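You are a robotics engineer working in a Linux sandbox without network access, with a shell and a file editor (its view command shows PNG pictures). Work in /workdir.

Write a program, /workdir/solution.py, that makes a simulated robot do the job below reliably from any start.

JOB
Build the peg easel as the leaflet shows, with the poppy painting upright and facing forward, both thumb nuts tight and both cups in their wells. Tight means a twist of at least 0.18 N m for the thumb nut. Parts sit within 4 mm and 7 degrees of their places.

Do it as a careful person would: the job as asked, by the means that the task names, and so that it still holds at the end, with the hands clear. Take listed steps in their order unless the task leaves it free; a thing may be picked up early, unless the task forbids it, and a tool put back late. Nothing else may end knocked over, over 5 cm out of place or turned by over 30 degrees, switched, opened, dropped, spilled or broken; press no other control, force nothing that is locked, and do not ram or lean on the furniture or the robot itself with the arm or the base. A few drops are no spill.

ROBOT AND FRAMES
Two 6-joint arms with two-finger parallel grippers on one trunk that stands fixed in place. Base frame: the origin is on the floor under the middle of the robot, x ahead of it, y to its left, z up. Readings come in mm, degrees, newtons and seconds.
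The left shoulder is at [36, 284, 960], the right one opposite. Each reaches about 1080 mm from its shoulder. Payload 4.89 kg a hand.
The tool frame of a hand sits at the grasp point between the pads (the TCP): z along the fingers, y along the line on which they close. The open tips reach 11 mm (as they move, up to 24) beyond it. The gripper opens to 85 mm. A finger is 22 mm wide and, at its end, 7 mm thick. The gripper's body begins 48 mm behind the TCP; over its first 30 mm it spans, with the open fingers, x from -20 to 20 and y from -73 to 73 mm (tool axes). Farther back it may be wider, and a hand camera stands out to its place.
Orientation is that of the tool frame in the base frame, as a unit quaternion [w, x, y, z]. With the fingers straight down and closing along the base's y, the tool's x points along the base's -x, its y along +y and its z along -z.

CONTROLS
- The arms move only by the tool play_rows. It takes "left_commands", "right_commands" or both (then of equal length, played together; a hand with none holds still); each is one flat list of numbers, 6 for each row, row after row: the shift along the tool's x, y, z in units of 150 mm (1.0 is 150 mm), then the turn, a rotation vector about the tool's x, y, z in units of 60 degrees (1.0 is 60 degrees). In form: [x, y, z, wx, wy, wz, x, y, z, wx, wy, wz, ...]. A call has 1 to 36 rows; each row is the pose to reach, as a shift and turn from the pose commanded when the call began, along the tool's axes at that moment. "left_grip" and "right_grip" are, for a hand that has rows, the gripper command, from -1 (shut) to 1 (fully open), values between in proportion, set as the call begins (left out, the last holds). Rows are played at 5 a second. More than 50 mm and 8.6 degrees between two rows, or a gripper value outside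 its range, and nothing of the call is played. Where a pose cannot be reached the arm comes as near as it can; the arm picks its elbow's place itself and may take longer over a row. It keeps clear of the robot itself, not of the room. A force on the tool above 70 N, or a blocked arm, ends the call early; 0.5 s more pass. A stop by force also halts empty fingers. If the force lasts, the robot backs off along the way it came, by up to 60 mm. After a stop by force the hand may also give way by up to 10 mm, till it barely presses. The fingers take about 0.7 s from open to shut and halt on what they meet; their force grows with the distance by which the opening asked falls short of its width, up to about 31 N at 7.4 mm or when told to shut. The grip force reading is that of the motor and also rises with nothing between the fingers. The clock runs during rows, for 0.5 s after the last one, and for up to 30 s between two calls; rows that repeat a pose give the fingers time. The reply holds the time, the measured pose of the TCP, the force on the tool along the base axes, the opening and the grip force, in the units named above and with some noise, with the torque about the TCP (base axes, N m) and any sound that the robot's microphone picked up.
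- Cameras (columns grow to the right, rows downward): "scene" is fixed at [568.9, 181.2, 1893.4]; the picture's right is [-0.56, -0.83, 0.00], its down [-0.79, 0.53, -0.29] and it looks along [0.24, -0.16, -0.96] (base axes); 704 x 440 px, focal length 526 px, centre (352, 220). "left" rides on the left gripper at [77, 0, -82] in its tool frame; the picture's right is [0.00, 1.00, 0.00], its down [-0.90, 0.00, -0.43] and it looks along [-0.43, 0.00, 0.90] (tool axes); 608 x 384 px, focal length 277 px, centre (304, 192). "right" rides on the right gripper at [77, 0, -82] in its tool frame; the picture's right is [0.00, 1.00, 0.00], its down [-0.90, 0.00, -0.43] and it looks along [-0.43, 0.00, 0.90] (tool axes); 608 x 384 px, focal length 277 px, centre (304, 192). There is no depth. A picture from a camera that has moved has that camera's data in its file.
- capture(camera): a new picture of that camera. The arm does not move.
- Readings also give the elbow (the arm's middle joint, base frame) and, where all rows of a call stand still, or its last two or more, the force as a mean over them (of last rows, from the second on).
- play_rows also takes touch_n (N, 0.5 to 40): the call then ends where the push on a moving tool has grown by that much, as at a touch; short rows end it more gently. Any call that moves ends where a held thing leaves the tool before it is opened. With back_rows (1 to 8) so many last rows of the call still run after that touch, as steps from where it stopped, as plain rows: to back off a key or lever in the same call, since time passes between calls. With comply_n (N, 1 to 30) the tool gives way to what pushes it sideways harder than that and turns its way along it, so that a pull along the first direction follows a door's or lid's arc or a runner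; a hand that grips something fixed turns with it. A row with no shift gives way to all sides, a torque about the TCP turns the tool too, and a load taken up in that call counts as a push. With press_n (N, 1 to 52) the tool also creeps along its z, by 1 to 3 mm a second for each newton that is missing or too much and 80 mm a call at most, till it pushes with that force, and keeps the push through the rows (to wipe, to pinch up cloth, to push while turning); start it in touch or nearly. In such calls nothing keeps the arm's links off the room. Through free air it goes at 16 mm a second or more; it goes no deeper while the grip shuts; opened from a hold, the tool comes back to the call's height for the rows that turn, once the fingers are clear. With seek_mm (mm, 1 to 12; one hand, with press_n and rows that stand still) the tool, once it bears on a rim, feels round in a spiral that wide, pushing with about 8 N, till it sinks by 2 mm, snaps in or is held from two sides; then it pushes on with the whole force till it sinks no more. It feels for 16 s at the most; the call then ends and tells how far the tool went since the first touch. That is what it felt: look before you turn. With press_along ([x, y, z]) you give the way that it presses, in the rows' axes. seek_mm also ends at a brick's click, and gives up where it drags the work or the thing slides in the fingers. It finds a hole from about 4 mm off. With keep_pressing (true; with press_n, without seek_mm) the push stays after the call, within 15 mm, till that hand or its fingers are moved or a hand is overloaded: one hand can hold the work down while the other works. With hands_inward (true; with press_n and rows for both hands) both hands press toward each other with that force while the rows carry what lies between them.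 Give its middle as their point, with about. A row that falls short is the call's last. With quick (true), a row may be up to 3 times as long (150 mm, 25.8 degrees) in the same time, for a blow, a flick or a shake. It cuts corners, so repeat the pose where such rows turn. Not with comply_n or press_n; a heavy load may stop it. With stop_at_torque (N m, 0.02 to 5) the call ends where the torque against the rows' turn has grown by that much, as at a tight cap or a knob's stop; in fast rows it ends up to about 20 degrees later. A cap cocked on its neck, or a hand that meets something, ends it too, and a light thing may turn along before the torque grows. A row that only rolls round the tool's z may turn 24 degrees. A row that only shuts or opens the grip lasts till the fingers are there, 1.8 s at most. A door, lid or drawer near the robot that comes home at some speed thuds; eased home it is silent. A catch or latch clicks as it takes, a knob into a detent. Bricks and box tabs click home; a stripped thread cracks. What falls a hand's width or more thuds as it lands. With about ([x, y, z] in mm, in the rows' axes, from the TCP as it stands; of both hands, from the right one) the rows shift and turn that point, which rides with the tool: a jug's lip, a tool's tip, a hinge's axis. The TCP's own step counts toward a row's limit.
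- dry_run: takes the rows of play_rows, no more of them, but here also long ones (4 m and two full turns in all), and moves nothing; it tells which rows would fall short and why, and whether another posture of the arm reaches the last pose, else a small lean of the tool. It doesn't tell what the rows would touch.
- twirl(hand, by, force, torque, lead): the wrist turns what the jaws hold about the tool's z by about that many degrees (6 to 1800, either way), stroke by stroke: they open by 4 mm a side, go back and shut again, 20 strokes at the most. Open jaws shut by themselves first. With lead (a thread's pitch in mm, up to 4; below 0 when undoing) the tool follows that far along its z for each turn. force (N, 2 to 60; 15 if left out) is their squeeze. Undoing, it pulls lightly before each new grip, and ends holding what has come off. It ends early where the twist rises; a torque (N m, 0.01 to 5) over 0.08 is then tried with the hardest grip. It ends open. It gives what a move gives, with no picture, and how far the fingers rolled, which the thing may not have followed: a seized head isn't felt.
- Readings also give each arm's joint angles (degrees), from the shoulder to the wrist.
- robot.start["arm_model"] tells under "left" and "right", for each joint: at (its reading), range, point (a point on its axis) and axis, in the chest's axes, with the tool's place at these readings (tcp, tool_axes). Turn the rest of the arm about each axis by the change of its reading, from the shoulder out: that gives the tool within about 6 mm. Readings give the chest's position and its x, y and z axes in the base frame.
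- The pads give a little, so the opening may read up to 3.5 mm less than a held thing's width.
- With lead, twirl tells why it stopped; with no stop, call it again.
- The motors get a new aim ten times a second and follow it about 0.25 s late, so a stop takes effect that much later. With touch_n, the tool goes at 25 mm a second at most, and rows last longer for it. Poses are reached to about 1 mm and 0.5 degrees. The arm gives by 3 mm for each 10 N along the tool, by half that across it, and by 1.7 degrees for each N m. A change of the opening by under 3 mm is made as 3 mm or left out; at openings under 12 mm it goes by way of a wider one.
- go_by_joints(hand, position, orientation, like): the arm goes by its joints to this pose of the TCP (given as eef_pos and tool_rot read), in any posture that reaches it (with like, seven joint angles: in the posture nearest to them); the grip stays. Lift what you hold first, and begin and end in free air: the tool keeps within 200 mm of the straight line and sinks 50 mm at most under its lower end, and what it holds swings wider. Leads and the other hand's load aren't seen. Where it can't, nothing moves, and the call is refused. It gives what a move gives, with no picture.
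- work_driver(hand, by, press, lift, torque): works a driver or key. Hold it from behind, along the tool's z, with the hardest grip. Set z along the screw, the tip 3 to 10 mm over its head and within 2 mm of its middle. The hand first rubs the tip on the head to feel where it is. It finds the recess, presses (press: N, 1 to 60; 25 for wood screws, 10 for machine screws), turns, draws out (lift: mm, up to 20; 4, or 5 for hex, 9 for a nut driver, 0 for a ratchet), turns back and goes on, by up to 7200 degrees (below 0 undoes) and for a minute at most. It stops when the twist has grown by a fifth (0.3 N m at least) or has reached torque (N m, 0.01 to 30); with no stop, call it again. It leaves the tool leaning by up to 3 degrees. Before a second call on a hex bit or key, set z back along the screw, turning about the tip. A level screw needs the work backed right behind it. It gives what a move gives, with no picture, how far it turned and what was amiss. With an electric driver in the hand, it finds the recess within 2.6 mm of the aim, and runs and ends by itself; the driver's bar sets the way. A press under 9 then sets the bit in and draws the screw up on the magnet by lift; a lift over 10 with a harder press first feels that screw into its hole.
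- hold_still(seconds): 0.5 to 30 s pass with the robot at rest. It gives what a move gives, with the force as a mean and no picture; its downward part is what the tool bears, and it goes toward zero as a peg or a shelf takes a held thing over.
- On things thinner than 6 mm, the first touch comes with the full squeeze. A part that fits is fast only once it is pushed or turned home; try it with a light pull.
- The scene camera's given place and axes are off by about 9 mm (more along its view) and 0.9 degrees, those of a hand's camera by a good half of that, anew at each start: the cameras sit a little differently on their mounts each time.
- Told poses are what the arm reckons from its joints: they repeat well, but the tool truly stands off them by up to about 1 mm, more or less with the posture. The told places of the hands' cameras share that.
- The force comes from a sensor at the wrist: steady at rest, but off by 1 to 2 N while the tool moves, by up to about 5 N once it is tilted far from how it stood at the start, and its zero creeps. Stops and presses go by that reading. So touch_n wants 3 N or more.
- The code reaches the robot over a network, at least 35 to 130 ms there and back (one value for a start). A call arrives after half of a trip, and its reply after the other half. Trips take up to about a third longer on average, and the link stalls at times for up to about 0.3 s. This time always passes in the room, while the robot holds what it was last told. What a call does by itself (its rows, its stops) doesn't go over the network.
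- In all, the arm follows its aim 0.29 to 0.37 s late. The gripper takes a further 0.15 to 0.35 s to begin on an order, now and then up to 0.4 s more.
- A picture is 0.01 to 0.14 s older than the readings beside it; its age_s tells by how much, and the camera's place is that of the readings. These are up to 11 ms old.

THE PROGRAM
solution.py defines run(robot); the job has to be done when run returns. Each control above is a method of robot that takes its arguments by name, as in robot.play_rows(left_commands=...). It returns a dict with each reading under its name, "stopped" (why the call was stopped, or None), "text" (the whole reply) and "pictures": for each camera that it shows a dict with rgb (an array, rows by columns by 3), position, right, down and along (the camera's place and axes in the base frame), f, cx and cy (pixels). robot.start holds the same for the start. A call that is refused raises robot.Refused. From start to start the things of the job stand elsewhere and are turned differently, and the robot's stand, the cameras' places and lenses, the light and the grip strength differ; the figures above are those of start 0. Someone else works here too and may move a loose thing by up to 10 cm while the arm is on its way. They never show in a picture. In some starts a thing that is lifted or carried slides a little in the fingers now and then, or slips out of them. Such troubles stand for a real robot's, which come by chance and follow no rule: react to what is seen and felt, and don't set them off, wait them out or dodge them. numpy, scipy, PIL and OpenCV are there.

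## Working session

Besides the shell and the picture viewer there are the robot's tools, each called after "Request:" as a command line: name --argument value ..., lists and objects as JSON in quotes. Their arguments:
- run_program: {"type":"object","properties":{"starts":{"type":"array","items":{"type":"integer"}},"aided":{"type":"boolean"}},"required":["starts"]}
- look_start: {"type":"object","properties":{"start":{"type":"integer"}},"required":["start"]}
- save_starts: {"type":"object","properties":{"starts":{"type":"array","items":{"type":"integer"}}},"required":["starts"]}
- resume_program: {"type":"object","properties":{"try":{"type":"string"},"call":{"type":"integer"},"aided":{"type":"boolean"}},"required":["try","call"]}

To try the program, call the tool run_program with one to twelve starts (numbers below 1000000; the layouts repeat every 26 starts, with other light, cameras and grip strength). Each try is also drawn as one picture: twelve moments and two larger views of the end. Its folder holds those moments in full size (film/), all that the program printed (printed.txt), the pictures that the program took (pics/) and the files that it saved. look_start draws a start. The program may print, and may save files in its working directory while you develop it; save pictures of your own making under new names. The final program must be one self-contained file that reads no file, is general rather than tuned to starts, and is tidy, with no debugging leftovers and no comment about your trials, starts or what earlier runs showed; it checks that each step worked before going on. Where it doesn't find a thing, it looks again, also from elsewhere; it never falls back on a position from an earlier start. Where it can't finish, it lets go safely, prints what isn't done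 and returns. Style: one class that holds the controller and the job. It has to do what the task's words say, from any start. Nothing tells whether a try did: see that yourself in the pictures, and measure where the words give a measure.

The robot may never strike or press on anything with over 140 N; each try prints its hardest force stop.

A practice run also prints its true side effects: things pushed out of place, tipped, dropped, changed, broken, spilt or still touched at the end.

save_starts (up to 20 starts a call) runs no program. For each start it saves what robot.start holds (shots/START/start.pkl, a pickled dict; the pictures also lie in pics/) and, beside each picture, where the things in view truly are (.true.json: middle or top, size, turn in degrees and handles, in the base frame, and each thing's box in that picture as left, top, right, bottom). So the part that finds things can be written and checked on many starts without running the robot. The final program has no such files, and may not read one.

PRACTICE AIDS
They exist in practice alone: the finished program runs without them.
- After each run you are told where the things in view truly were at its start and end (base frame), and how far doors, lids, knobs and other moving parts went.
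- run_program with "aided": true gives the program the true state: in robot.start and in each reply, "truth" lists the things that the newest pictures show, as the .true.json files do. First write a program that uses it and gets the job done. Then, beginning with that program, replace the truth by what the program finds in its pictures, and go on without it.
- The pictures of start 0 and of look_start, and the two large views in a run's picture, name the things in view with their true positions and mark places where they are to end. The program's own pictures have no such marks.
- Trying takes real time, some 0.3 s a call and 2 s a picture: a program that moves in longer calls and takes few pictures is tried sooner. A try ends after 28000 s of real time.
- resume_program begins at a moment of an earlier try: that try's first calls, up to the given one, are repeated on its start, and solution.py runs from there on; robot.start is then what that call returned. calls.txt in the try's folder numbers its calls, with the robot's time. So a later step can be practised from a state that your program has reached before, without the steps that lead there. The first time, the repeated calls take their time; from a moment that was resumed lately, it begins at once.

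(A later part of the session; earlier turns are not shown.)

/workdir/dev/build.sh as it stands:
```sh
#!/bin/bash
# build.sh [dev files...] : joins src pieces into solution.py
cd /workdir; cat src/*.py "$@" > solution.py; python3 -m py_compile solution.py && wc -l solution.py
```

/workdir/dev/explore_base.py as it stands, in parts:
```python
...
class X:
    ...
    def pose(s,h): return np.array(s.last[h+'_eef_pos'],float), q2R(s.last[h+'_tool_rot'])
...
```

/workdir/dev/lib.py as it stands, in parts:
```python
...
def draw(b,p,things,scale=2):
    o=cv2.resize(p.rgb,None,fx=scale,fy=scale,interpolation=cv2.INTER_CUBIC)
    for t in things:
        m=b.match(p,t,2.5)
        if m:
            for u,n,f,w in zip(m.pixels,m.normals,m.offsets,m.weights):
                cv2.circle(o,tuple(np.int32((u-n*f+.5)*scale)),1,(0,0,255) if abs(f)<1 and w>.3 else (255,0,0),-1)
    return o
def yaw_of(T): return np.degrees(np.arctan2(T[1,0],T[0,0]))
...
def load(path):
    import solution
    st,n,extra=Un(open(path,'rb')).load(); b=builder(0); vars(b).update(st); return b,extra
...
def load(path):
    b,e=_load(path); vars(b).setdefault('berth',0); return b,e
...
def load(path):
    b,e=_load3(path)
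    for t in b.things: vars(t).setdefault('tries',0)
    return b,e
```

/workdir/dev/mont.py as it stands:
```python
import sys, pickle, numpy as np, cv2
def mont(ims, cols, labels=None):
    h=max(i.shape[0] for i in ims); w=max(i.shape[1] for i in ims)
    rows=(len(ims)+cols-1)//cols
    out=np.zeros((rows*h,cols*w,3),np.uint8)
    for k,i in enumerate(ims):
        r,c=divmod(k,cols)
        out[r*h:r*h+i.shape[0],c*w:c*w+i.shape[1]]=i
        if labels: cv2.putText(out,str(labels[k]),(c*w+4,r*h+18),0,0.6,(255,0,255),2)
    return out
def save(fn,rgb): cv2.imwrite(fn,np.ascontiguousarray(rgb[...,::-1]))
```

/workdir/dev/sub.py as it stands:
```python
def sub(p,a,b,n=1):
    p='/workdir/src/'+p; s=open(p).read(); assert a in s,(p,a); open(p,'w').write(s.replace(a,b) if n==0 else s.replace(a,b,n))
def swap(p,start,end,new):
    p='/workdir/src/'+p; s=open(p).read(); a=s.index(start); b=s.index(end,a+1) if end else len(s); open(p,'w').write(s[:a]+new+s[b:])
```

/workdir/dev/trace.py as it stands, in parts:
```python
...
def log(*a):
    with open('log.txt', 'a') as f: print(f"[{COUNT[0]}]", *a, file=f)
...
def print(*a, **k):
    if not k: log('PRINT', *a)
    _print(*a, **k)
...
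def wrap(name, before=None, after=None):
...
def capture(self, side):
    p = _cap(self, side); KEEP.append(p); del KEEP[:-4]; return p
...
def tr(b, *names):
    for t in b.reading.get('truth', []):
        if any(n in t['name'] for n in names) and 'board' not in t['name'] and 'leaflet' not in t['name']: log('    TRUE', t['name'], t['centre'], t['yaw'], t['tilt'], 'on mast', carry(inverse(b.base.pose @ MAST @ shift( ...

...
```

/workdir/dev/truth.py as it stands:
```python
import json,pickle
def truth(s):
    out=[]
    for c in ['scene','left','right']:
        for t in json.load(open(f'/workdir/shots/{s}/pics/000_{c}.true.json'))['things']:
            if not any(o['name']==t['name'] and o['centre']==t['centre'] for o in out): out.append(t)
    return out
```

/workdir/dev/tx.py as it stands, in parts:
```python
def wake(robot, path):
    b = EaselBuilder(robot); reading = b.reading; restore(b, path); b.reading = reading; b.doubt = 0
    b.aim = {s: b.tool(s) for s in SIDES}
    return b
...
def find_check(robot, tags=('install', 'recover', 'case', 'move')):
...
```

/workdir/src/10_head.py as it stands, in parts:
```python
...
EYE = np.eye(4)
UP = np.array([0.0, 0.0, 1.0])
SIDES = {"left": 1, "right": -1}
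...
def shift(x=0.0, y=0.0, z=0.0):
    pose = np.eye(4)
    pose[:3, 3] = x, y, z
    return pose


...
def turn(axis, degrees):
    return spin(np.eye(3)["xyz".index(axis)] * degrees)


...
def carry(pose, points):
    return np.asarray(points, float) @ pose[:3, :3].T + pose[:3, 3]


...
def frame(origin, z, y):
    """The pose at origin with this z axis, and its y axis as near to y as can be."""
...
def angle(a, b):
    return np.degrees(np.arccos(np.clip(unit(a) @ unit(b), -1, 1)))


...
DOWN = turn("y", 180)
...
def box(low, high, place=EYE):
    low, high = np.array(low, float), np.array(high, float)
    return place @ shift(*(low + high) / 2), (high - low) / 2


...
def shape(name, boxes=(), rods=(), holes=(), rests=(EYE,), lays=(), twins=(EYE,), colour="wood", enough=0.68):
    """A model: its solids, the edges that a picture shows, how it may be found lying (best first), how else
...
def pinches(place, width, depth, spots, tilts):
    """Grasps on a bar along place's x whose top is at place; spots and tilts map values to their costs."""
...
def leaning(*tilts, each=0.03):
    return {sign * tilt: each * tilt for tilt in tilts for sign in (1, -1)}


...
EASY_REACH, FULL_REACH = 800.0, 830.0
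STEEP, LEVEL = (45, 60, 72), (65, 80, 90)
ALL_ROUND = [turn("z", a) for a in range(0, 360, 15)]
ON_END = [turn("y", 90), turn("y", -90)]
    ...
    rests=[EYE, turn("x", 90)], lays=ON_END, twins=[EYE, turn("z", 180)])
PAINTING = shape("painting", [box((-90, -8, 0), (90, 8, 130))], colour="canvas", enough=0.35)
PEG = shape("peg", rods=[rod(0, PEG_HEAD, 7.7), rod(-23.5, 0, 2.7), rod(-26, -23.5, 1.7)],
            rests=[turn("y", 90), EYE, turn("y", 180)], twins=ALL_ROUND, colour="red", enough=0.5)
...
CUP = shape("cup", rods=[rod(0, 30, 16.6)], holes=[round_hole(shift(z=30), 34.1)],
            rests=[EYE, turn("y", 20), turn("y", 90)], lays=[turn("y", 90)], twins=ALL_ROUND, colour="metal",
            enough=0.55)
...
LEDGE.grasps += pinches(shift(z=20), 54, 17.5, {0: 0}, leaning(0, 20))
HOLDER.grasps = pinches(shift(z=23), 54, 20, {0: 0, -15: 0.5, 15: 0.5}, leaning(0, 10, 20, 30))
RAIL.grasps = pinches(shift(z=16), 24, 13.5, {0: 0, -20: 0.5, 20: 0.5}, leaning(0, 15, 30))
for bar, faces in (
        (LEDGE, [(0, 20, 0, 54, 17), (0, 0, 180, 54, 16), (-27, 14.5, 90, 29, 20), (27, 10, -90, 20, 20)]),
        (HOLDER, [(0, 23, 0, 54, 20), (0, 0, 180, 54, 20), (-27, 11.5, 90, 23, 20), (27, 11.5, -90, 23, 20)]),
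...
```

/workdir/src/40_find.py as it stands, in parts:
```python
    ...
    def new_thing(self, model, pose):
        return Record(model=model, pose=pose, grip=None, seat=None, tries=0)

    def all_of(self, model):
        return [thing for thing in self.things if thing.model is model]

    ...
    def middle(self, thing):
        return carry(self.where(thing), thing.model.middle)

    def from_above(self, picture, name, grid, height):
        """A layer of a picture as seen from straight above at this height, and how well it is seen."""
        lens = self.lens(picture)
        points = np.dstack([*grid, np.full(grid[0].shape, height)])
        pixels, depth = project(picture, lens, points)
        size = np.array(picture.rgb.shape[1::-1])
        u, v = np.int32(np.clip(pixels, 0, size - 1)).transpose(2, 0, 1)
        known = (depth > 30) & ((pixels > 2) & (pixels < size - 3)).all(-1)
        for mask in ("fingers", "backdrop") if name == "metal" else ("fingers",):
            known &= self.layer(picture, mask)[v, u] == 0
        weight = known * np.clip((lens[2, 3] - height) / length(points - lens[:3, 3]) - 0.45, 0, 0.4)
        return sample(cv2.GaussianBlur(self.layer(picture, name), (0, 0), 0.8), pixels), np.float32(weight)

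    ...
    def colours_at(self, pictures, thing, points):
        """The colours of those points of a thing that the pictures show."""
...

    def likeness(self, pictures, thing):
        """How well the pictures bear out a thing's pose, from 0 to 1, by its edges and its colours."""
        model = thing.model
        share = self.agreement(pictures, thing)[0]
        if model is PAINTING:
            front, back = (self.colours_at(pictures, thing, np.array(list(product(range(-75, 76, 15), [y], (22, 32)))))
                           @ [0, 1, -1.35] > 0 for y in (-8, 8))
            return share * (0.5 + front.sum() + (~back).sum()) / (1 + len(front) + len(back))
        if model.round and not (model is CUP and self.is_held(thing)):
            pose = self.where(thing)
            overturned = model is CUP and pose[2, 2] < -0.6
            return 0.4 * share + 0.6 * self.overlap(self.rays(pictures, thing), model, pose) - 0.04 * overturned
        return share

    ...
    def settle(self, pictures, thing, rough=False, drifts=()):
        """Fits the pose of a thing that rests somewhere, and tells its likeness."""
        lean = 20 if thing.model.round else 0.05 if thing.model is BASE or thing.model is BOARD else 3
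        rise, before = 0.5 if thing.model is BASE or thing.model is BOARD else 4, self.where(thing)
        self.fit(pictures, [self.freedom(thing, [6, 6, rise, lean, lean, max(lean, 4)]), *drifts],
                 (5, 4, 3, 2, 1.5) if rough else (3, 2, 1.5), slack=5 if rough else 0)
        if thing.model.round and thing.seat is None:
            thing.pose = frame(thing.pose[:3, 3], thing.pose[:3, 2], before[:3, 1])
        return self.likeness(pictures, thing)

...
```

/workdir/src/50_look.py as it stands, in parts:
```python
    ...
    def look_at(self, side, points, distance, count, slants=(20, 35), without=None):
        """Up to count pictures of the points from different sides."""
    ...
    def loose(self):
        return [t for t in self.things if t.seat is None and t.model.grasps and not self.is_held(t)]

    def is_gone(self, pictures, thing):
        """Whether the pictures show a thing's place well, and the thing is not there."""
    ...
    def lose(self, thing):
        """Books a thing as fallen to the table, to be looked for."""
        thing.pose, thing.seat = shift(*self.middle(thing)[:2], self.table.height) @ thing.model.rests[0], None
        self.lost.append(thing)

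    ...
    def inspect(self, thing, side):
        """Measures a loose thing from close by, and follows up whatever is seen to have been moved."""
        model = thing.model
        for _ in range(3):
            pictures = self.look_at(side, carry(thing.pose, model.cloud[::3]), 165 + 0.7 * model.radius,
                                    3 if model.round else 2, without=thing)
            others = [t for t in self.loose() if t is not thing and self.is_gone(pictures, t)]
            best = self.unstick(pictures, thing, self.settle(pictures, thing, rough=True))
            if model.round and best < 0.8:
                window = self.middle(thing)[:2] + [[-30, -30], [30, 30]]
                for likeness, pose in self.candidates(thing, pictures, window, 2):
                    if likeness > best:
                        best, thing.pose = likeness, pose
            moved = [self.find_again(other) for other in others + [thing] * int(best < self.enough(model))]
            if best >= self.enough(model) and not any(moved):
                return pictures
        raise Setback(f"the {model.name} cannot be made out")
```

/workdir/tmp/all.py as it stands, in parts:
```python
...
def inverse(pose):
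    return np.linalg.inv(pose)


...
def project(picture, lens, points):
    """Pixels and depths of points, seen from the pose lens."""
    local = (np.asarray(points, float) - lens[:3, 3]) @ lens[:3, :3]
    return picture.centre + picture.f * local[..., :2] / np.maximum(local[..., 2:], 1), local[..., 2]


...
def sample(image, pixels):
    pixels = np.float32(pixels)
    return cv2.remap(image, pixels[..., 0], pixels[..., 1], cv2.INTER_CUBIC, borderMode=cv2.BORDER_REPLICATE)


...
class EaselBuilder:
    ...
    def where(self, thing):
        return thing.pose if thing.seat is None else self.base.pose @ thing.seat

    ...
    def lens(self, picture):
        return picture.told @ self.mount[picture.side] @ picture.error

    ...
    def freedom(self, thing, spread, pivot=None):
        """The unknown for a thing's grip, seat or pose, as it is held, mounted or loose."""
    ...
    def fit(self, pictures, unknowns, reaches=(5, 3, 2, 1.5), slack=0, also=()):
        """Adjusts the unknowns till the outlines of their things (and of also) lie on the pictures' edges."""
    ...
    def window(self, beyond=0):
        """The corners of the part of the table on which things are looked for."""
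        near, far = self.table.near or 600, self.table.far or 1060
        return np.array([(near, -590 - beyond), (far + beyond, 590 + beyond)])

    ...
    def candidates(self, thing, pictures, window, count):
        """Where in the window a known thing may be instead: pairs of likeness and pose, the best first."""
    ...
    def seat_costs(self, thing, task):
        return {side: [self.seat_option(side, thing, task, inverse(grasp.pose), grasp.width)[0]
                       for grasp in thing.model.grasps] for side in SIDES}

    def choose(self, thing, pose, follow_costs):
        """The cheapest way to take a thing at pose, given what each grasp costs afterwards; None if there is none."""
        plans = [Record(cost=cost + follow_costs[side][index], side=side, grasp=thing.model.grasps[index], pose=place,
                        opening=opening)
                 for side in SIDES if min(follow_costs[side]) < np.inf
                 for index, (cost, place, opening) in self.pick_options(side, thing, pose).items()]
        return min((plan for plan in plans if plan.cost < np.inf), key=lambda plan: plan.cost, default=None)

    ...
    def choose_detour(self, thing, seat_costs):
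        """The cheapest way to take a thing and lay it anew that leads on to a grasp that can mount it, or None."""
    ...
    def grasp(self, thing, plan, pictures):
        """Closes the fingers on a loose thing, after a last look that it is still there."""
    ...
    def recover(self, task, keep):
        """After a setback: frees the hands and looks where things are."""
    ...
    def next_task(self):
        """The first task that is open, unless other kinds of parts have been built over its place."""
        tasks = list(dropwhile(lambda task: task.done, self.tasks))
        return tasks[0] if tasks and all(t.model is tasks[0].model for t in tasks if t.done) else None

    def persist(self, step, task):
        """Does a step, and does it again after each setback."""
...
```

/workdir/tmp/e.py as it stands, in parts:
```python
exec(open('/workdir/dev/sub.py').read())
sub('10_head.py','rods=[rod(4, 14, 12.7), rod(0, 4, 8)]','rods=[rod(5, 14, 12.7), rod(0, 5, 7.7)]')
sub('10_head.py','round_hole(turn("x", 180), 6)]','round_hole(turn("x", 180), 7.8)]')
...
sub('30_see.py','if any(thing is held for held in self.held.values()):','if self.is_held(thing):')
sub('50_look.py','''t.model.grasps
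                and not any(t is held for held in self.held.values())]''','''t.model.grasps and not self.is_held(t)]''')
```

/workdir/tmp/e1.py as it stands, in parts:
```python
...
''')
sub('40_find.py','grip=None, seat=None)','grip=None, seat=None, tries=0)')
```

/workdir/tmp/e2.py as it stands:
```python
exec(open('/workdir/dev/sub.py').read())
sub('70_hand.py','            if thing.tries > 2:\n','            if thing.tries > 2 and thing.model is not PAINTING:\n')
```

View /workdir/tmp/v1.png

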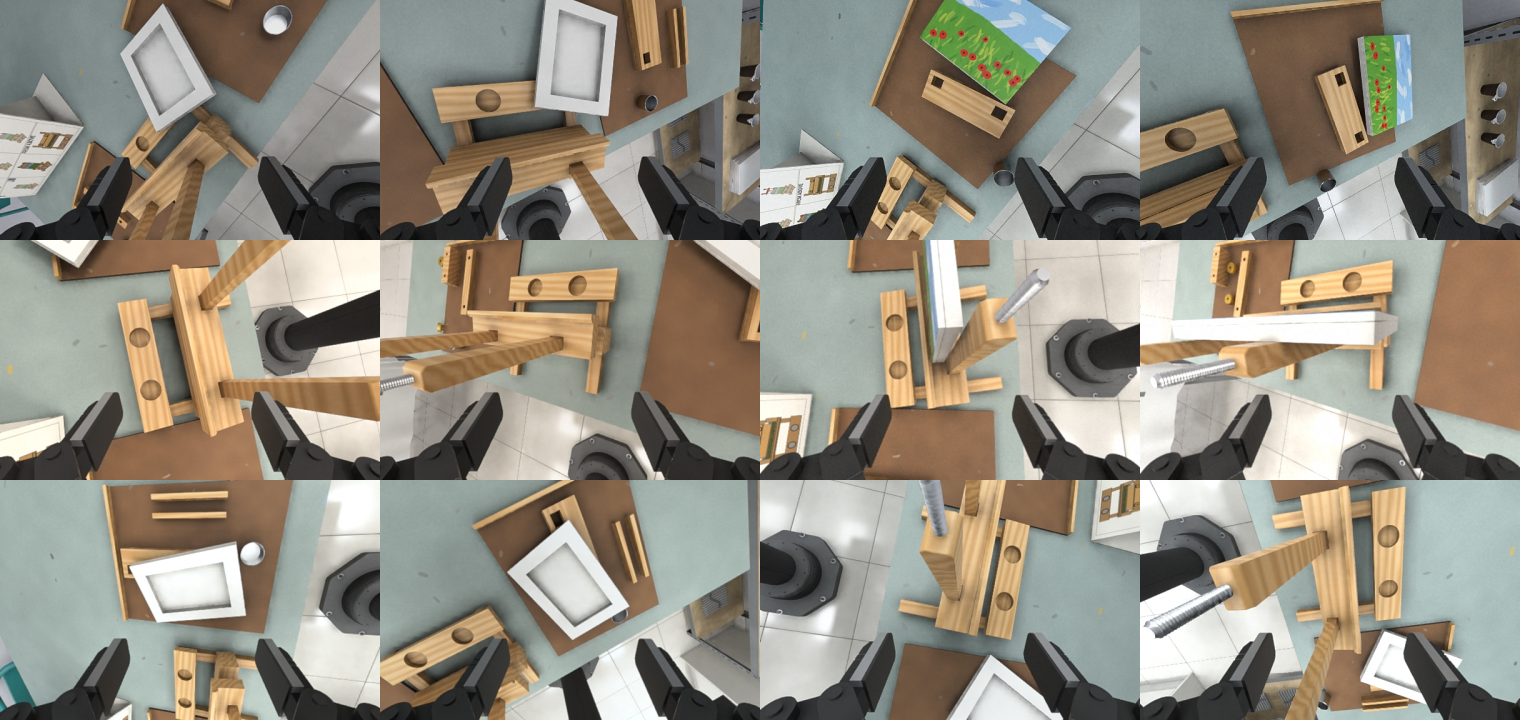

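```bash
cd /workdir; export OMP_NUM_THREADS=1 OPENBLAS_NUM_THREADS=1; python3 - <<'E'
exec(open('dev/sub.py').read())
sub('10_head.py','''PAINTING = shape("painting", [box((-90, -8, 0), (90, 8, 130))], colour="canvas", enough=0.35)
''','''PAINTING = shape("painting", [box((-90, -8, 0), (90, 8, 130))], rests=[EYE, turn("x", 90), turn("x", 104)],
                 lays=[turn("x", 90)], colour="canvas", enough=0.35)
''')
sub('40_find.py','''    def likeness(self, pictures, thing):''','''    def motif(self, pictures, thing):
        """How well the painting's colours bear out its pose: a green field low on its face, and a pale back."""
        front, back = (self.colours_at(pictures, thing, np.array(list(product(range(-75, 76, 15), [y], rows))))
                       for y, rows in ((-8, (22, 32)), (8, (26, 104))))
        green, pale = front @ [0, 1, -1.35] > 0, 1.35 * back[:, 2] > back.max(1)
        return (0.5 + green.sum() + pale.sum()) / (1 + len(front) + len(back))

    def turn_by_motif(self, pictures, thing):
        """Turns the painting's pose over within its outline if the colours clearly ask for it."""
        start, tries = thing.pose, [(1.3 * self.motif(pictures, thing), 0, thing.pose)]
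        for axis in "xyz":
            thing.pose = start @ shift(*PAINTING.middle) @ turn(axis, 180) @ shift(*-PAINTING.middle)
            tries.append((self.motif(pictures, thing) + 0.05 * thing.pose[2, 2], len(tries), thing.pose))
        thing.pose = max(tries)[2]

    def likeness(self, pictures, thing):''')
swap('40_find.py','''            front, back = (self.colours_at(pictures, thing, np.array(list(product(range(-75, 76, 15), [y], (22, 32)))))''','''        if model.round and not (model is CUP and self.is_held''','''            return share * self.motif(pictures, thing)
''')
sub('40_find.py','''        self.fit(pictures, [self.freedom(thing, [6, 6, rise,''','''        has_fallen = thing.model is PAINTING and thing.seat is None and before[2, 2] < 0.9
        if has_fallen and rough:
            for slack in (14, 8):
                self.fit(pictures, [self.freedom(thing, [12, 12, 15, 10, 10, 6])], (5, 4, 3), slack)
            self.turn_by_motif(pictures, thing)
        self.fit(pictures, [self.freedom(thing, [6, 6, rise,''')
E
cat > tmp/fall1.py <<'E'
exec(open('/workdir/dev/lib.py').read())
ims=[]
for f in sorted(glob.glob('/workdir/runs/0[67]*/c*_case.pkl')):
    b,(P,T)=load(f); t=b.all_of(PAINTING)[0]; t0=time.time()
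    c=b.middle(t)[:2]; window=np.clip([c-150,c+150],*b.window(90))
    C=b.candidates(t,P,window,5)
    print(f.split('/')[-2],'lost at',c,'true',T['centre'],T['yaw'],T['tilt'],round(time.time()-t0,1))
    for l,p in C[:5]: print('   ',round(l,2),carry(p,PAINTING.middle)-T['centre'],'yaw',round(yaw_of(p)),'tilt',round(angle(p[:3,2],UP)),'back up',p[2,1].round(2))
    if C: t.pose=C[0][1]; ims.append(np.hstack([cv2.resize(draw(b,p,[t],1),(380,240),interpolation=cv2.INTER_AREA) for p in P[:2]]))
while len(ims)%2: ims.append(ims[0]*0)
cv2.imwrite('/workdir/tmp/v1.png',np.vstack([np.hstack(ims[i:i+2]) for i in range(0,len(ims),2)])[...,::-1])
E
python3 tmp/fall1.py
```

```text
066_start2020 lost at [ 866.47 -221.49] true [933.0, -246.0, 772.0] 152.0 93 3.4
    0.95 [ 1.01  0.54 -0.1 ] yaw -28 tilt 87 back up 0.98
    0.95 [ 1.01  0.54 -0.1 ] yaw 152 tilt 93 back up 0.98
    0.95 [ 1.01  0.54 -0.1 ] yaw -28 tilt 87 back up 0.98
    0.65 [19.88 -9.62 -4.39] yaw -28 tilt 87 back up 0.98
    0.64 [-18.11  10.84   4.14] yaw 152 tilt 93 back up 0.98
067_start2021 lost at [ 849.97 -286.5 ] true [842.0, -411.0, 762.0] 172.0 102 3.1
    0.84 [-0.75  0.41 -0.47] yaw 171 tilt 102 back up -0.98
    0.49 [-30.99   5.32   0.56] yaw 171 tilt 102 back up -0.98
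    0.46 [ 7.33 50.05 12.28] yaw -10 tilt 75 back up -0.97
    0.39 [-0.88  2.14 -6.99] yaw 171 tilt 85 back up 1.0
    0.39 [-0.88  2.14 -6.99] yaw -9 tilt 95 back up 1.0
068_start2022 lost at [749.85  10.22] true [908.0, -239.0, 777.0] -130.0 90 4.1
    0.16 [-271.8   333.97   26.97] yaw 173 tilt 3 back up 0.04
    0.08 [-86.22  98.84 -13.77] yaw -131 tilt 88 back up 1.0
    0.07 [-82.12 104.76   1.6 ] yaw 50 tilt 104 back up 0.97
    0.07 [-87.15  98.42 -15.09] yaw 51 tilt 90 back up 1.0
    0.05 [-119.94  103.13    1.62] yaw 128 tilt 111 back up 0.93
069_start2025 lost at [739.23  84.2 ] true [743.0, 49.0, 908.0] 96.0 12 4.3
    0.02 [-12.18 -33.35 -93.55] yaw -84 tilt 1 back up 0.01
070_start2027 lost at [ 815.63 -270.26] true [814.0, -262.0, 774.0] -170.0 104 2.3
    0.98 [-0.27  0.24  0.52] yaw -170 tilt 103 back up 0.97
    0.98 [-0.27  0.24  0.52] yaw -170 tilt 103 back up 0.97
    0.98 [-0.27  0.24  0.52] yaw -170 tilt 103 back up 0.97
    0.55 [21.45  4.17 -1.15] yaw -170 tilt 103 back up 0.97
    0.55 [21.45  4.17 -1.15] yaw 10 tilt 77 back up 0.97
071_start2028 lost at [780.29 -25.33] true [912.0, -254.0, 774.0] -29.0 79 2.5
    0.22 [  4.25 218.36  -4.19] yaw -93 tilt 92 back up -0.97
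    0.2 [-90.82 252.64  36.09] yaw -91 tilt 4 back up -0.02
    0.14 [-90.82 252.64  36.09] yaw 89 tilt 4 back up 0.02
    0.14 [-94.68 232.24  34.6 ] yaw -91 tilt 5 back up -0.07
    0.14 [  3.56 145.69   4.16] yaw -29 tilt 110 back up 0.94
```

```bash
cd /workdir; export OMP_NUM_THREADS=1 OPENBLAS_NUM_THREADS=1; cat > tmp/fall2.py <<'E'
exec(open('/workdir/dev/lib.py').read())
ims=[]
for f in ['/workdir/runs/070_start2027/c0438_case.pkl','/workdir/runs/066_start2020/c0472_case.pkl']:
    b,(P,T)=load(f); t=b.all_of(PAINTING)[0]
    c=b.middle(t)[:2]; window=np.clip([c-150,c+150],*b.window(90))
    t.pose=b.candidates(t,P,window,5)[0][1]
    row=[]
    for p in P[:3]:
        x,z=np.meshgrid(np.arange(-100,100,.4),np.arange(-10,140,.4))
        pts=carry(t.pose,np.dstack([x,0*x+8,z])); px=project(p,b.lens(p),pts)[0]
        im=sample(p.rgb,px); row.append(im)
        g=im.mean(2); pr=np.abs(np.diff(g[150:230].mean(0))); pz=np.abs(np.diff(g[:,200:300].mean(1)))
        print('eye',carry(inverse(t.pose),b.lens(p)[:3,3]).round(),'x',[round(-100+.4*(a+np.argmax(pr[a:a+40])+.5),1) for a in (60,400)],'z',[round(-10+.4*(a+np.argmax(pz[a:a+40])+.5),1) for a in (60,275)])
    ims.append(np.hstack(row))
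cv2.imwrite('/workdir/tmp/v1.png',np.vstack(ims)[...,::-1])
E
python3 tmp/fall2.py
```

```text
eye [ 99. 256. -80.] x [np.float64(-67.4), np.float64(68.2)] z [np.float64(21.8), np.float64(107.4)]
eye [-96. 284. -11.] x [np.float64(-67.8), np.float64(67.8)] z [np.float64(21.8), np.float64(107.4)]
eye [122. 281.  25.] x [np.float64(-67.4), np.float64(68.2)] z [np.float64(22.2), np.float64(107.8)]
eye [-158.  253.  206.] x [np.float64(-68.6), np.float64(67.8)] z [np.float64(22.2), np.float64(108.2)]
eye [-111.  272.  -40.] x [np.float64(-68.2), np.float64(67.8)] z [np.float64(21.8), np.float64(107.8)]
eye [-25. 291. 107.] x [np.float64(-68.2), np.float64(67.8)] z [np.float64(21.8), np.float64(108.2)]
```

View /workdir/tmp/v1.png

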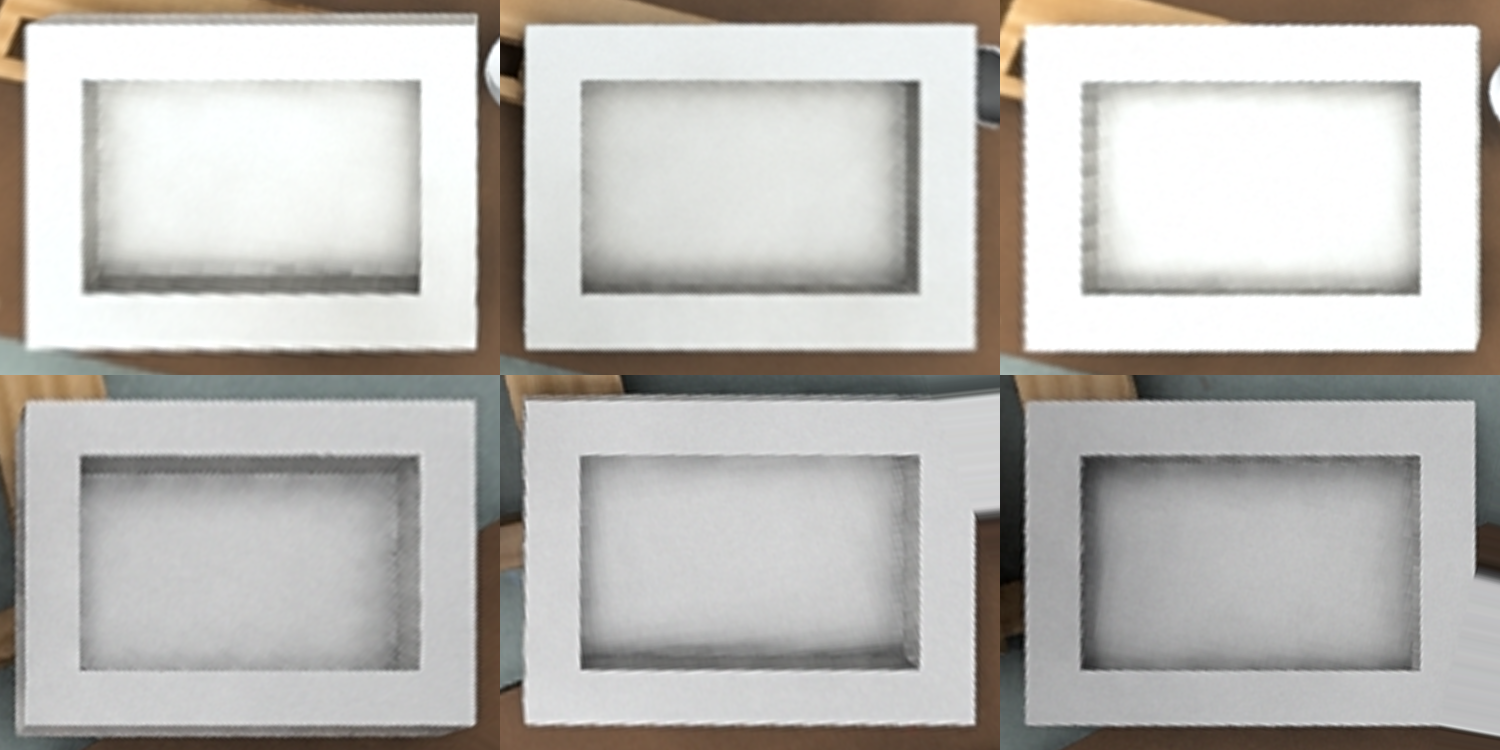

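```bash
cd /workdir; export OMP_NUM_THREADS=1 OPENBLAS_NUM_THREADS=1; python3 - <<'E'
exec(open('dev/sub.py').read())
sub('10_head.py','''leaning(0, 10, 20, 30))
for tilt in (0, 20, 40, 55, 65, 80):''','''leaning(0, 10, 20, 30))
for end in (1, -1):
    PAINTING.grasps += pinches(frame([79 * end, 8, 65], [0, 1, 0], [1, 0, 0]), 22, 8.5, {0: 3}, leaning(40, 50))
for tilt in (0, 20, 40, 55, 65, 80):''')
sub('10_head.py','''STEEP, LEVEL =''','''FIELD, STRETCHER = (np.array(list(product(range(-75, 76, 15), [y], rows))) for y, rows in ((-8, (22, 32)), (8, (26, 104))))
STEEP, LEVEL =''')
swap('40_find.py','''        front, back = (self.colours_at(pictures, thing, np.array(list(product''','''        green, pale''','''        front, back = (self.colours_at(pictures, thing, points) for points in (FIELD, STRETCHER))
''')
sub('40_find.py',''' + 0.05 * thing.pose[2, 2], len''',''', len''')
sub('40_find.py','''        has_fallen = thing.model is PAINTING and thing.seat is None and before[2, 2] < 0.9
        if has_fallen and rough:
''','''        if rough and self.lies_flat(thing):
''')
sub('40_find.py','''    def from_above(self''','''    def lies_flat(self, thing):
        return thing.model is PAINTING and abs(self.where(thing)[2, 2]) < 0.9

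    def from_above(self''')
sub('40_find.py','''seat=None, tries=0)''','''seat=None, tries=0, fell=False)''')
sub('50_look.py','''        self.lost.append(thing)''','''        thing.fell = True
        self.lost.append(thing)''')
sub('50_look.py','''            others = [t for t in self.loose() if t is not thing and self.is_gone(pictures, t)]
''','''            if model is PAINTING and thing.fell and not self.lies_flat(thing):
                pictures += self.look_at(side, carry(thing.pose, FIELD), 230, 1, STEEP)
                self.turn_by_motif(pictures, thing)
            others = [t for t in self.loose() if t is not thing and self.is_gone(pictures, t)]
''')
sub('50_look.py','''            if model.round and best < 0.8:
                window = self.middle(thing)[:2] + [[-30, -30], [30, 30]]
''','''            if (model.round or self.lies_flat(thing)) and best < 0.8:
                window = self.middle(thing)[:2] + np.array([[-1], [1]]) * (30 if model.round else 70)
''')
E
sed -i "s/for t in b.things: vars(t).setdefault('tries',0)/for t in b.things: vars(t).setdefault('tries',0); vars(t).setdefault('fell',False)/" dev/lib.py
sed -i "s/b.reading = reading; b.doubt = 0/b.reading = reading; b.doubt = 0; [vars(t).setdefault('fell', any(t is l for l in b.lost)) for t in b.things]/" dev/tx.py
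cat > tmp/fall3.py <<'E'
exec(open('/workdir/dev/lib.py').read())
def show(plan): return plan and (plan.side,round(plan.cost,1),inverse(plan.grasp.pose)[:3,3].round(),(plan.pose@plan.grasp.pose)[:3,2].round(2),'open',plan.opening,'to',getattr(plan,'place',EYE)[:3,3].round(),getattr(plan,'place',EYE)[2,2].round(),round(yaw_of(getattr(plan,'place',EYE))))
for f in sorted(glob.glob('/workdir/runs/0[67]*/c*_case.pkl')):
    if '069' in f: continue
    b,(P,T)=load(f); t=b.all_of(PAINTING)[0]; task=b.next_task()
    pose=turn('z',T['yaw'])@turn('x',T['tilt']*(-1 if '067' in f else 1))@shift(z=-65); pose=shift(*T['centre'])@pose
    if not ('068' in f or '071' in f):
        c=b.middle(t)[:2]; pose=b.candidates(t,P,np.clip([c-150,c+150],*b.window(90)),5)[0][1]
    for tw in (EYE,shift(z=130)@turn('y',180)):
        t.pose=pose@tw; t0=time.time(); print(f.split('/')[-2])
        costs=b.seat_costs(t,task); assert all(c==np.inf for s in SIDES for c in costs[s][42:])
        for k in range(4):
            plan=b.choose(t,t.pose,costs)
            if plan: print('   mount',show(plan)); break
            plan=b.choose_detour(t,costs); print('   detour',show(plan),round(time.time()-t0))
            if not plan: break
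            t.pose=plan.place
    t.pose=t.pose@shift(z=130)@turn('y',180)
    if '070' in f:
      for k in range(4):
            plan=b.choose(t,t.pose,costs)
            if plan: print('   mount',show(plan)); break
            plan=b.choose_detour(t,costs); print('   flip detour',show(plan),round(time.time()-t0))
            if not plan: break
            t.pose=plan.place
E
python3 tmp/fall3.py
```

```text
066_start2020
   detour ('right', np.float64(18.3), array([ 43., -79.,  69.]), array([ 0.15,  0.6 , -0.78]), 'open', 36, 'to', array([ 896., -315.,  746.]), np.float64(1.0), 180) 18
   mount ('right', np.float64(1.3), array([ -0.,  -0., 137.]), array([-0.,  0., -1.]), 'open', 30, 'to', array([0., 0., 0.]), np.float64(1.0), 0)
066_start2020
   detour None 14
067_start2021
   detour None 0
067_start2021
   detour None 0
068_start2022
   detour ('right', np.float64(17.3), array([-43.,  79.,  69.]), array([ 0.49, -0.41, -0.77]), 'open', 36, 'to', array([ 750., -450.,  740.]), np.float64(1.0), 180) 15
   mount ('right', np.float64(1.1), array([ -0.,  -0., 137.]), array([-0.,  0., -1.]), 'open', 30, 'to', array([0., 0., 0.]), np.float64(1.0), 0)
068_start2022
   detour ('right', np.float64(32.7), array([ 56.,  79., -15.]), array([ 0.49, -0.41, -0.77]), 'open', 36, 'to', array([ 640., -495.,  748.]), np.float64(0.0), 90) 13
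   detour ('right', np.float64(16.8), array([43., 79., 69.]), array([-0.64,  0.  , -0.77]), 'open', 36, 'to', array([ 705., -495.,  740.]), np.float64(1.0), 45) 33
   mount ('right', np.float64(1.1), array([  0.,   0., 137.]), array([ 0.,  0., -1.]), 'open', 30, 'to', array([0., 0., 0.]), np.float64(1.0), 0)
070_start2027
   detour None 23
070_start2027
   detour ('right', np.float64(16.6), array([43., 79., 69.]), array([-0.13,  0.43, -0.89]), 'open', 36, 'to', array([ 751., -450.,  740.]), np.float64(1.0), 0) 19
   mount ('right', np.float64(0.9), array([  0.,   0., 137.]), array([ 0.,  0., -1.]), 'open', 30, 'to', array([0., 0., 0.]), np.float64(1.0), 0)
   flip detour None 40
071_start2028
   detour ('right', np.float64(16.4), array([-43., -79.,  69.]), array([ 0.24,  0.42, -0.87]), 'open', 36, 'to', array([ 801., -450.,  740.]), np.float64(1.0), 0) 20
   mount ('right', np.float64(1.0), array([  0.,   0., 137.]), array([ 0.,  0., -1.]), 'open', 30, 'to', array([0., 0., 0.]), np.float64(1.0), 0)
071_start2028
   detour ('right', np.float64(31.8), array([-56.,  79., -15.]), array([ 0.24,  0.42, -0.87]), 'open', 36, 'to', array([ 846., -560.,  748.]), np.float64(0.0), 180) 23
   detour ('right', np.float64(16.6), array([ 43., -79.,  69.]), array([-0.  , -0.64, -0.77]), 'open', 36, 'to', array([ 756., -315.,  746.]), np.float64(1.0), 90) 41
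   mount ('right', np.float64(1.2), array([  0.,   0., 137.]), array([ 0.,  0., -1.]), 'open', 30, 'to', array([0., 0., 0.]), np.float64(1.0), 0)
```

```bash
cd /workdir; export OMP_NUM_THREADS=1 OPENBLAS_NUM_THREADS=1; python3 - <<'E'
exec(open('dev/sub.py').read())
swap('10_head.py','''for end in (1, -1):
    PAINTING.grasps += pinches(frame([79''','''for tilt in (0, 20, 40, 55, 65, 80):''','''for end in (1, -1):
    for bar, across in (([79 * end, 8, 65], [1, 0, 0]), ([0, 8, 65 + 54 * end], UP)):
        PAINTING.grasps += pinches(frame(bar, [0, 1, 0], across), 22, 8.5, {0: 3}, leaning(40, 50))
    for edge in (shift(z=130), turn("x", 180)):
        PAINTING.grasps += pinches(edge, 16, 30, {75 * end: 4}, {45 * end: 0})
''')
sub('10_head.py','''lays=[turn("x", 90)], colour="canvas"''','''lays=ON_END, colour="canvas"''')
sub('40_find.py','''abs(self.where(thing)[2, 2]) < 0.9''','''abs(self.where(thing)[2, 1]) > 0.4''')
E
sed -i "s/assert all(c==np.inf for s in SIDES for c in costs\[s\]\[42:\])/pass/; s/if '070' in f:/if '070' in f or '066' in f:/" tmp/fall3.py; python3 tmp/fall3.py | sed 's/np.float64//g; s/array//g'
```

```text
066_start2020
   detour ('right', (18.3), ([ 43., -79.,  69.]), ([ 0.15,  0.6 , -0.78]), 'open', 36, 'to', ([ 896., -315.,  746.]), (1.0), 180) 25
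   mount ('right', (1.3), ([ -0.,  -0., 137.]), ([-0.,  0., -1.]), 'open', 30, 'to', ([0., 0., 0.]), (1.0), 0)
066_start2020
   detour None 24
   flip detour ('right', (18.3), ([ 43., -79.,  69.]), ([ 0.15,  0.6 , -0.78]), 'open', 36, 'to', ([ 896., -315.,  746.]), (1.0), 180) 47
   mount ('right', (1.3), ([ -0.,  -0., 137.]), ([-0.,  0., -1.]), 'open', 30, 'to', ([0., 0., 0.]), (1.0), 0)
067_start2021
   detour None 0
067_start2021
   detour None 0
068_start2022
   detour ('right', (17.3), ([-43.,  79.,  69.]), ([ 0.49, -0.41, -0.77]), 'open', 36, 'to', ([ 750., -450.,  740.]), (1.0), 180) 29
   mount ('right', (1.1), ([ -0.,  -0., 137.]), ([-0.,  0., -1.]), 'open', 30, 'to', ([0., 0., 0.]), (1.0), 0)
068_start2022
   detour ('right', (20.5), ([ 6., 11., 27.]), ([ 0.41,  0.49, -0.77]), 'open', 36, 'to', ([ 751., -496.,  830.]), (0.0), 135) 30
   mount ('right', (4.3), ([ 76.,   0., 117.]), ([ 0.61, -0.61, -0.5 ]), 'open', 30, 'to', ([0., 0., 0.]), (1.0), 0)
070_start2027
   detour ('right', (20.8), ([   6., -119.,   27.]), ([ 0.62, -0.07, -0.78]), 'open', 36, 'to', ([ 661., -430.,  830.]), (0.0), 90) 29
   mount ('right', (4.6), ([ 76.,   0., 117.]), ([ 0.  ,  0.87, -0.5 ]), 'open', 30, 'to', ([0., 0., 0.]), (1.0), 0)
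070_start2027
   detour ('right', (16.6), ([43., 79., 69.]), ([-0.13,  0.43, -0.89]), 'open', 36, 'to', ([ 751., -450.,  740.]), (1.0), 0) 29
   mount ('right', (0.9), ([  0.,   0., 137.]), ([ 0.,  0., -1.]), 'open', 30, 'to', ([0., 0., 0.]), (1.0), 0)
   flip detour ('right', (19.5), ([-64.,  -0.,  56.]), ([ 0.71,  0.  , -0.71]), 'open', 30, 'to', ([ 661., -430.,  830.]), (0.0), 90) 57
   mount ('right', (4.6), ([ 76.,   0., 117.]), ([ 0.  ,  0.87, -0.5 ]), 'open', 30, 'to', ([0., 0., 0.]), (1.0), 0)
071_start2028
   detour ('right', (16.4), ([-43., -79.,  69.]), ([ 0.24,  0.42, -0.87]), 'open', 36, 'to', ([ 801., -450.,  740.]), (1.0), 0) 28
   mount ('right', (1.0), ([  0.,   0., 137.]), ([ 0.,  0., -1.]), 'open', 30, 'to', ([0., 0., 0.]), (1.0), 0)
071_start2028
   detour ('right', (21.6), ([-6., 11., 27.]), ([ 0.49, -0.44, -0.75]), 'open', 36, 'to', ([ 756., -250.,  836.]), (0.0), 90) 31
   mount ('right', (5.1), ([ 76.,   0., 117.]), ([ 0.  ,  0.87, -0.5 ]), 'open', 30, 'to', ([0., 0., 0.]), (1.0), 0)
```

```bash
cd /workdir; python3 - <<'E'
exec(open('dev/sub.py').read())
sub('10_head.py','''lays=ON_END, colour="canvas"''','''lays=[*ON_END, DOWN], colour="canvas"''')
E
cat > dev/t1.py <<'E'

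wrap('lay_down', before=lambda b, s, place: log('LAY', s, carry(place, b.held[s].model.middle), 'axes', place[2, :3], 'yaw', round(yaw_of(place))), after=lambda b, r, s, place: tr(b, 'painting'))
wrap('inspect', after=lambda b, r, t, s: t.model is PAINTING and (log('   axes', t.pose[2, :3]), tr(b, 'painting')))
def run(robot):
    f = find_check(robot); b = wake(robot, f); log('from', f)
    task = b.next_task()
    b.recover(task, False)
    b.persist(b.do, task)
    log('DONE', task.done); b.capture('left'); tr(b, 'painting')
E
dev/build.sh dev/trace.py dev/tx.py dev/t1.py
```

```text
2687 solution.py
```

Request:
resume_program --try "071_start2028" --call 430 --aided true

```text
start 2028: the program ran to its end; ended at 1156 s after 127 calls; force stops 0; side effects: none; picture: runs/072_start2028/film.png
truly, at the start (base frame, mm): easel base middle [813.0, -14.0, 770.0], turned 0.0 degrees; easel upright middle [863.0, 205.0, 754.0], turned -90.0 degrees; easel peg middle [776.0, 379.0, 762.0], turned 1.0 degrees; dipper cup middle [703.0, 284.0, 759.0], turned 102.0 degrees; easel upright middle [863.0, 149.0, 754.0], turned -90.0 degrees; easel peg middle [819.0, 416.0, 748.0], turned 96.0 degrees; dipper cup middle [699.0, -348.0, 759.0], turned 149.0 degrees; canvas ledge middle [861.0, -203.0, 760.0], turned -1.0 degrees; poppy field painting middle [857.0, -387.0, 811.0], turned 179.0 degrees; top canvas holder middle [904.0, -294.0, 757.0], turned -1.0 degrees; head rail middle [900.0, 265.0, 754.0], turned 0.0 degrees; thumb nut middle [947.0, 404.0, 747.0], turned 102.0 degrees; thumb nut middle [882.0, 384.0, 747.0], turned 45.0 degrees; ledge parts board middle [859.0, -292.0, 753.0], turned -91.0 degrees; upright parts board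 middle [860.0, 245.0, 758.0], turned -90.0 degrees
truly, at the end (base frame, mm): easel base middle [798.0, -7.0, 770.0], turned 88.0 degrees; easel upright middle [766.0, 54.0, 892.0], turned 88.0 degrees; dipper cup middle [703.0, 284.0, 759.0], turned 102.0 degrees; easel upright middle [761.0, -66.0, 892.0], turned 88.0 degrees; dipper cup middle [699.0, -348.0, 759.0], turned 149.0 degrees; canvas ledge middle [785.0, -7.0, 838.0], turned 88.0 degrees; poppy field painting middle [776.0, -7.0, 908.0], turned 88.0 degrees; top canvas holder middle [904.0, -295.0, 757.0], turned 0.0 degrees; head rail middle [900.0, 265.0, 754.0], turned 0.0 degrees; thumb nut middle [947.0, 404.0, 747.0], turned 102.0 degrees; thumb nut middle [882.0, 384.0, 747.0], turned 45.0 degrees; upright parts board middle [860.0, 245.0, 758.0], turned -90.0 degrees; ledge parts board middle [859.0, -292.0, 753.0], turned -91.0 degrees
```

```bash
cd /workdir; d=$(ls -d runs/* | tail -1); echo $d; grep -v -E "pegs|fit base" $d/log.txt | cut -c1-230 | head -70
```

```text
runs/072_start2028
[430] from /workdir/runs/071_start2028/c0430_case.pkl
[438] inspect right base [798.33  -7.43 770.12] yaw 87.7 tilt 0.1 like 0.92 2
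[438] FIND AGAIN painting [780.29 -25.33 805.  ] yaw 0.0 tilt 0.0
[446] survey; known ['base', 'parts board', 'parts board', 'ledge', 'holder', 'painting', 'upright', 'upright', 'rail', 'peg block', 'cup', 'cup', 'nut', 'nut', 'peg', 'peg', 'rack']
[479]   found painting [ 911.81 -254.61  774.5 ] yaw -29.3 tilt 79.4
[479] === install painting t 980.1 real 129
[484] inspect right painting [ 911.65 -254.65  774.74] yaw -29.3 tilt 79.3 like 0.9 2
[484]    axes [0.11 0.98 0.19]
[484]     TRUE poppy field painting [912.0, -254.0, 774.0] -29.0 79 on mast [-241.9 -130.6  -14.4]
[484] grasp right painting cost 16.6 open 36 tip [-79.     6.57  62.27] z [ 0.   -0.77 -0.64] x [ 0.   -0.64  0.77] DETOUR
[489]   last look painting [0.95 0.96 0.85] points 152
[491]     r  {'touch_n': 6} pos [ 838.3 -219.5  792.2] F [ 1.1 -1.9  0.4] T [0.21 0.12 0.13] gap 36.1  
[492]     r  {'right_grip': -1.0} pos [ 838.2 -219.5  792.1] F [ 0.9 -1.7 -0.1] T [0.21 0.05 0.1 ] gap 22.0  
[494]   grip like 0.89 change [-0.63  0.37  1.53  0.23 -0.13  0.15]
[494] LAY right [ 801.29 -450.    805.  ] axes [0. 0. 1.] yaw 0
[497]   grip like 0.89 change [ 0.43 -0.63 -1.5  -0.07  0.46  0.04]
[499]     r  {'touch_n': 4} pos [ 721.1 -425.3  815.8] F [2.1 0.3 4.3] T [ 0.15  0.3  -0.19] gap 22.0  
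[501]     TRUE poppy field painting [800.0, -450.0, 805.0] 0.0 0 on mast [-442.2  -35.2   37.3]
[508] inspect right painting [ 800.14 -449.72  805.15] yaw -0.2 tilt 0.1 like 0.84 3
[508]    axes [0. 0. 1.]
[508]     TRUE poppy field painting [800.0, -450.0, 805.0] 0.0 0 on mast [-442.2  -35.2   37.3]
[508] grasp right painting cost 1.0 open 30 tip [  0.   0. 113.] z [ 0.  0. -1.] x [-1.  0. -0.] 
[512]   last look painting [0.48 0.78 0.93 0.86] points 96
[514]     r  {'touch_n': 6} pos [ 801.2 -450.1  876.2] F [ 0.8 -0.7  1.4] T [0.09 0.1  0.01] gap 29.6  
[515]     r  {'right_grip': -1.0} pos [ 801.  -450.   876.1] F [ 0.7 -0.5  1.1] T [ 0.08 -0.01  0.02] gap 16.0  
[517]   grip like 0.45 change [0.66 0.16 1.63 0.06 0.03 0.09]
[521]   grip like 0.47 change [ 0.15  0.03  0.35  0.    0.69 -0.18]
[526]   grip2 like 0.72 change [-0.65 -0.15 -2.16 -1.25 -0.37  0.06]
[534]   grip2 like 0.73 change [-0.27 -0.15 -0.71  0.21 -0.04  0.15]
[542]   aligned [-0.    0.71  0.11  0.05  0.07 -0.04]
[543]     r  {'touch_n': 5} pos [761.9  -5.4 980.8] F [ 0.4 -1.6 -0.4] T [0.24 0.08 0.03] gap 16.0  
[543]   left 3.0
[545]   grip2 like 0.85 change [ 0.34 -0.2   0.02  0.35 -0.1  -0.14]
[545]   entered True 2.9
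[546]     r  {'touch_n': 6} pos [763.1  -5.7 977.9] F [-1.2 -1.5  4.7] T [0.19 0.02 0.04] gap 16.0  
[547]   left -0.2
[556] EXAMINED painting like 0.85 height -0.3 miss [0.8 1.2] lean 0.1 HOME
[556]     TRUE poppy field painting [776.0, -7.0, 908.0] 88.0 12 on mast [  0.5 -17.2 147.6]
[556] DONE True
[557]     TRUE poppy field painting [776.0, -7.0, 908.0] 88.0 12 on mast [  0.5 -17.2 147.6]
```

Request:
resume_program --try "070_start2027" --call 438 --aided true

```text
start 2027: the program ran to its end; ended at 1154 s after 92 calls; force stops 0; side effects: none; picture: runs/073_start2027/film.png
truly, at the start (base frame, mm): easel base middle [818.0, -19.0, 770.0], turned -90.0 degrees; easel upright middle [813.0, 205.0, 754.0], turned -90.0 degrees; easel peg middle [843.0, 303.0, 754.0], turned 38.0 degrees; dipper cup middle [705.0, 270.0, 761.0], turned -90.0 degrees; easel upright middle [813.0, 149.0, 754.0], turned -90.0 degrees; easel peg middle [752.0, 304.0, 754.0], turned -22.0 degrees; dipper cup middle [721.0, -333.0, 761.0], turned -97.0 degrees; canvas ledge middle [834.0, -210.0, 760.0], turned -4.0 degrees; poppy field painting middle [812.0, -395.0, 811.0], turned 177.0 degrees; top canvas holder middle [862.0, -304.0, 757.0], turned -3.0 degrees; head rail middle [850.0, 265.0, 754.0], turned 0.0 degrees; thumb nut middle [713.0, 395.0, 747.0], turned -164.0 degrees; thumb nut middle [655.0, 321.0, 751.0], turned -98.0 degrees; ledge parts board middle [817.0, -300.0, 753.0], turned -93.0 degrees; upright parts board middle [810.0, 245.0, 758.0], turned -90.0 degrees
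truly, at the end (base frame, mm): easel base middle [760.0, -6.0, 770.0], turned 87.0 degrees; easel upright middle [728.0, 56.0, 892.0], turned 87.0 degrees; easel upright middle [721.0, -64.0, 892.0], turned 87.0 degrees; dipper cup middle [712.0, -321.0, 761.0], turned -97.0 degrees; canvas ledge middle [747.0, -5.0, 838.0], turned 87.0 degrees; poppy field painting middle [737.0, -5.0, 908.0], turned 87.0 degrees; top canvas holder middle [862.0, -303.0, 757.0], turned -3.0 degrees; thumb nut middle [713.0, 395.0, 747.0], turned -164.0 degrees; thumb nut middle [655.0, 321.0, 751.0], turned -98.0 degrees; upright parts board middle [810.0, 245.0, 758.0], turned -90.0 degrees; peg easel leaflet middle [1149.0, 293.0, 873.0], turned -102.0 degrees; ledge parts board middle [817.0, -300.0, 753.0], turned -93.0 degrees
```

Request:
resume_program --try "068_start2022" --call 421 --aided true

```text
start 2022: the program ran to its end; ended at 1331 s after 169 calls; force stops 0; side effects: none; picture: runs/074_start2022/film.png
truly, at the start (base frame, mm): easel base middle [817.0, 32.0, 770.0], turned -93.0 degrees; easel upright middle [813.0, 255.0, 754.0], turned -90.0 degrees; easel peg middle [775.0, 439.0, 762.0], turned 178.0 degrees; dipper cup middle [695.0, 327.0, 761.0], turned -64.0 degrees; easel upright middle [813.0, 199.0, 754.0], turned -90.0 degrees; easel peg middle [843.0, 362.0, 754.0], turned 33.0 degrees; dipper cup middle [650.0, -325.0, 759.0], turned 133.0 degrees; canvas ledge middle [810.0, -166.0, 760.0], turned 0.0 degrees; poppy field painting middle [810.0, -350.0, 811.0], turned 180.0 degrees; top canvas holder middle [855.0, -256.0, 757.0], turned 0.0 degrees; head rail middle [850.0, 315.0, 754.0], turned 0.0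 degrees; thumb nut middle [728.0, 432.0, 750.0], turned -176.0 degrees; thumb nut middle [915.0, 455.0, 747.0], turned 34.0 degrees; ledge parts board middle [810.0, -255.0, 753.0], turned -90.0 degrees; upright parts board middle [810.0, 295.0, 758.0], turned -90.0 degrees
truly, at the end (base frame, mm): easel base middle [758.0, 45.0, 770.0], turned 92.0 degrees; easel upright middle [721.0, 103.0, 892.0], turned 92.0 degrees; easel upright middle [725.0, -16.0, 892.0], turned 92.0 degrees; dipper cup middle [650.0, -325.0, 759.0], turned 133.0 degrees; canvas ledge middle [745.0, 44.0, 838.0], turned 92.0 degrees; poppy field painting middle [737.0, 43.0, 909.0], turned 92.0 degrees; top canvas holder middle [855.0, -256.0, 757.0], turned 0.0 degrees; head rail middle [850.0, 315.0, 754.0], turned 0.0 degrees; thumb nut middle [728.0, 432.0, 750.0], turned -175.0 degrees; thumb nut middle [915.0, 455.0, 747.0], turned 34.0 degrees; upright parts board middle [810.0, 295.0, 758.0], turned -90.0 degrees; ledge parts board middle [810.0, -255.0, 753.0], turned -90.0 degrees
```

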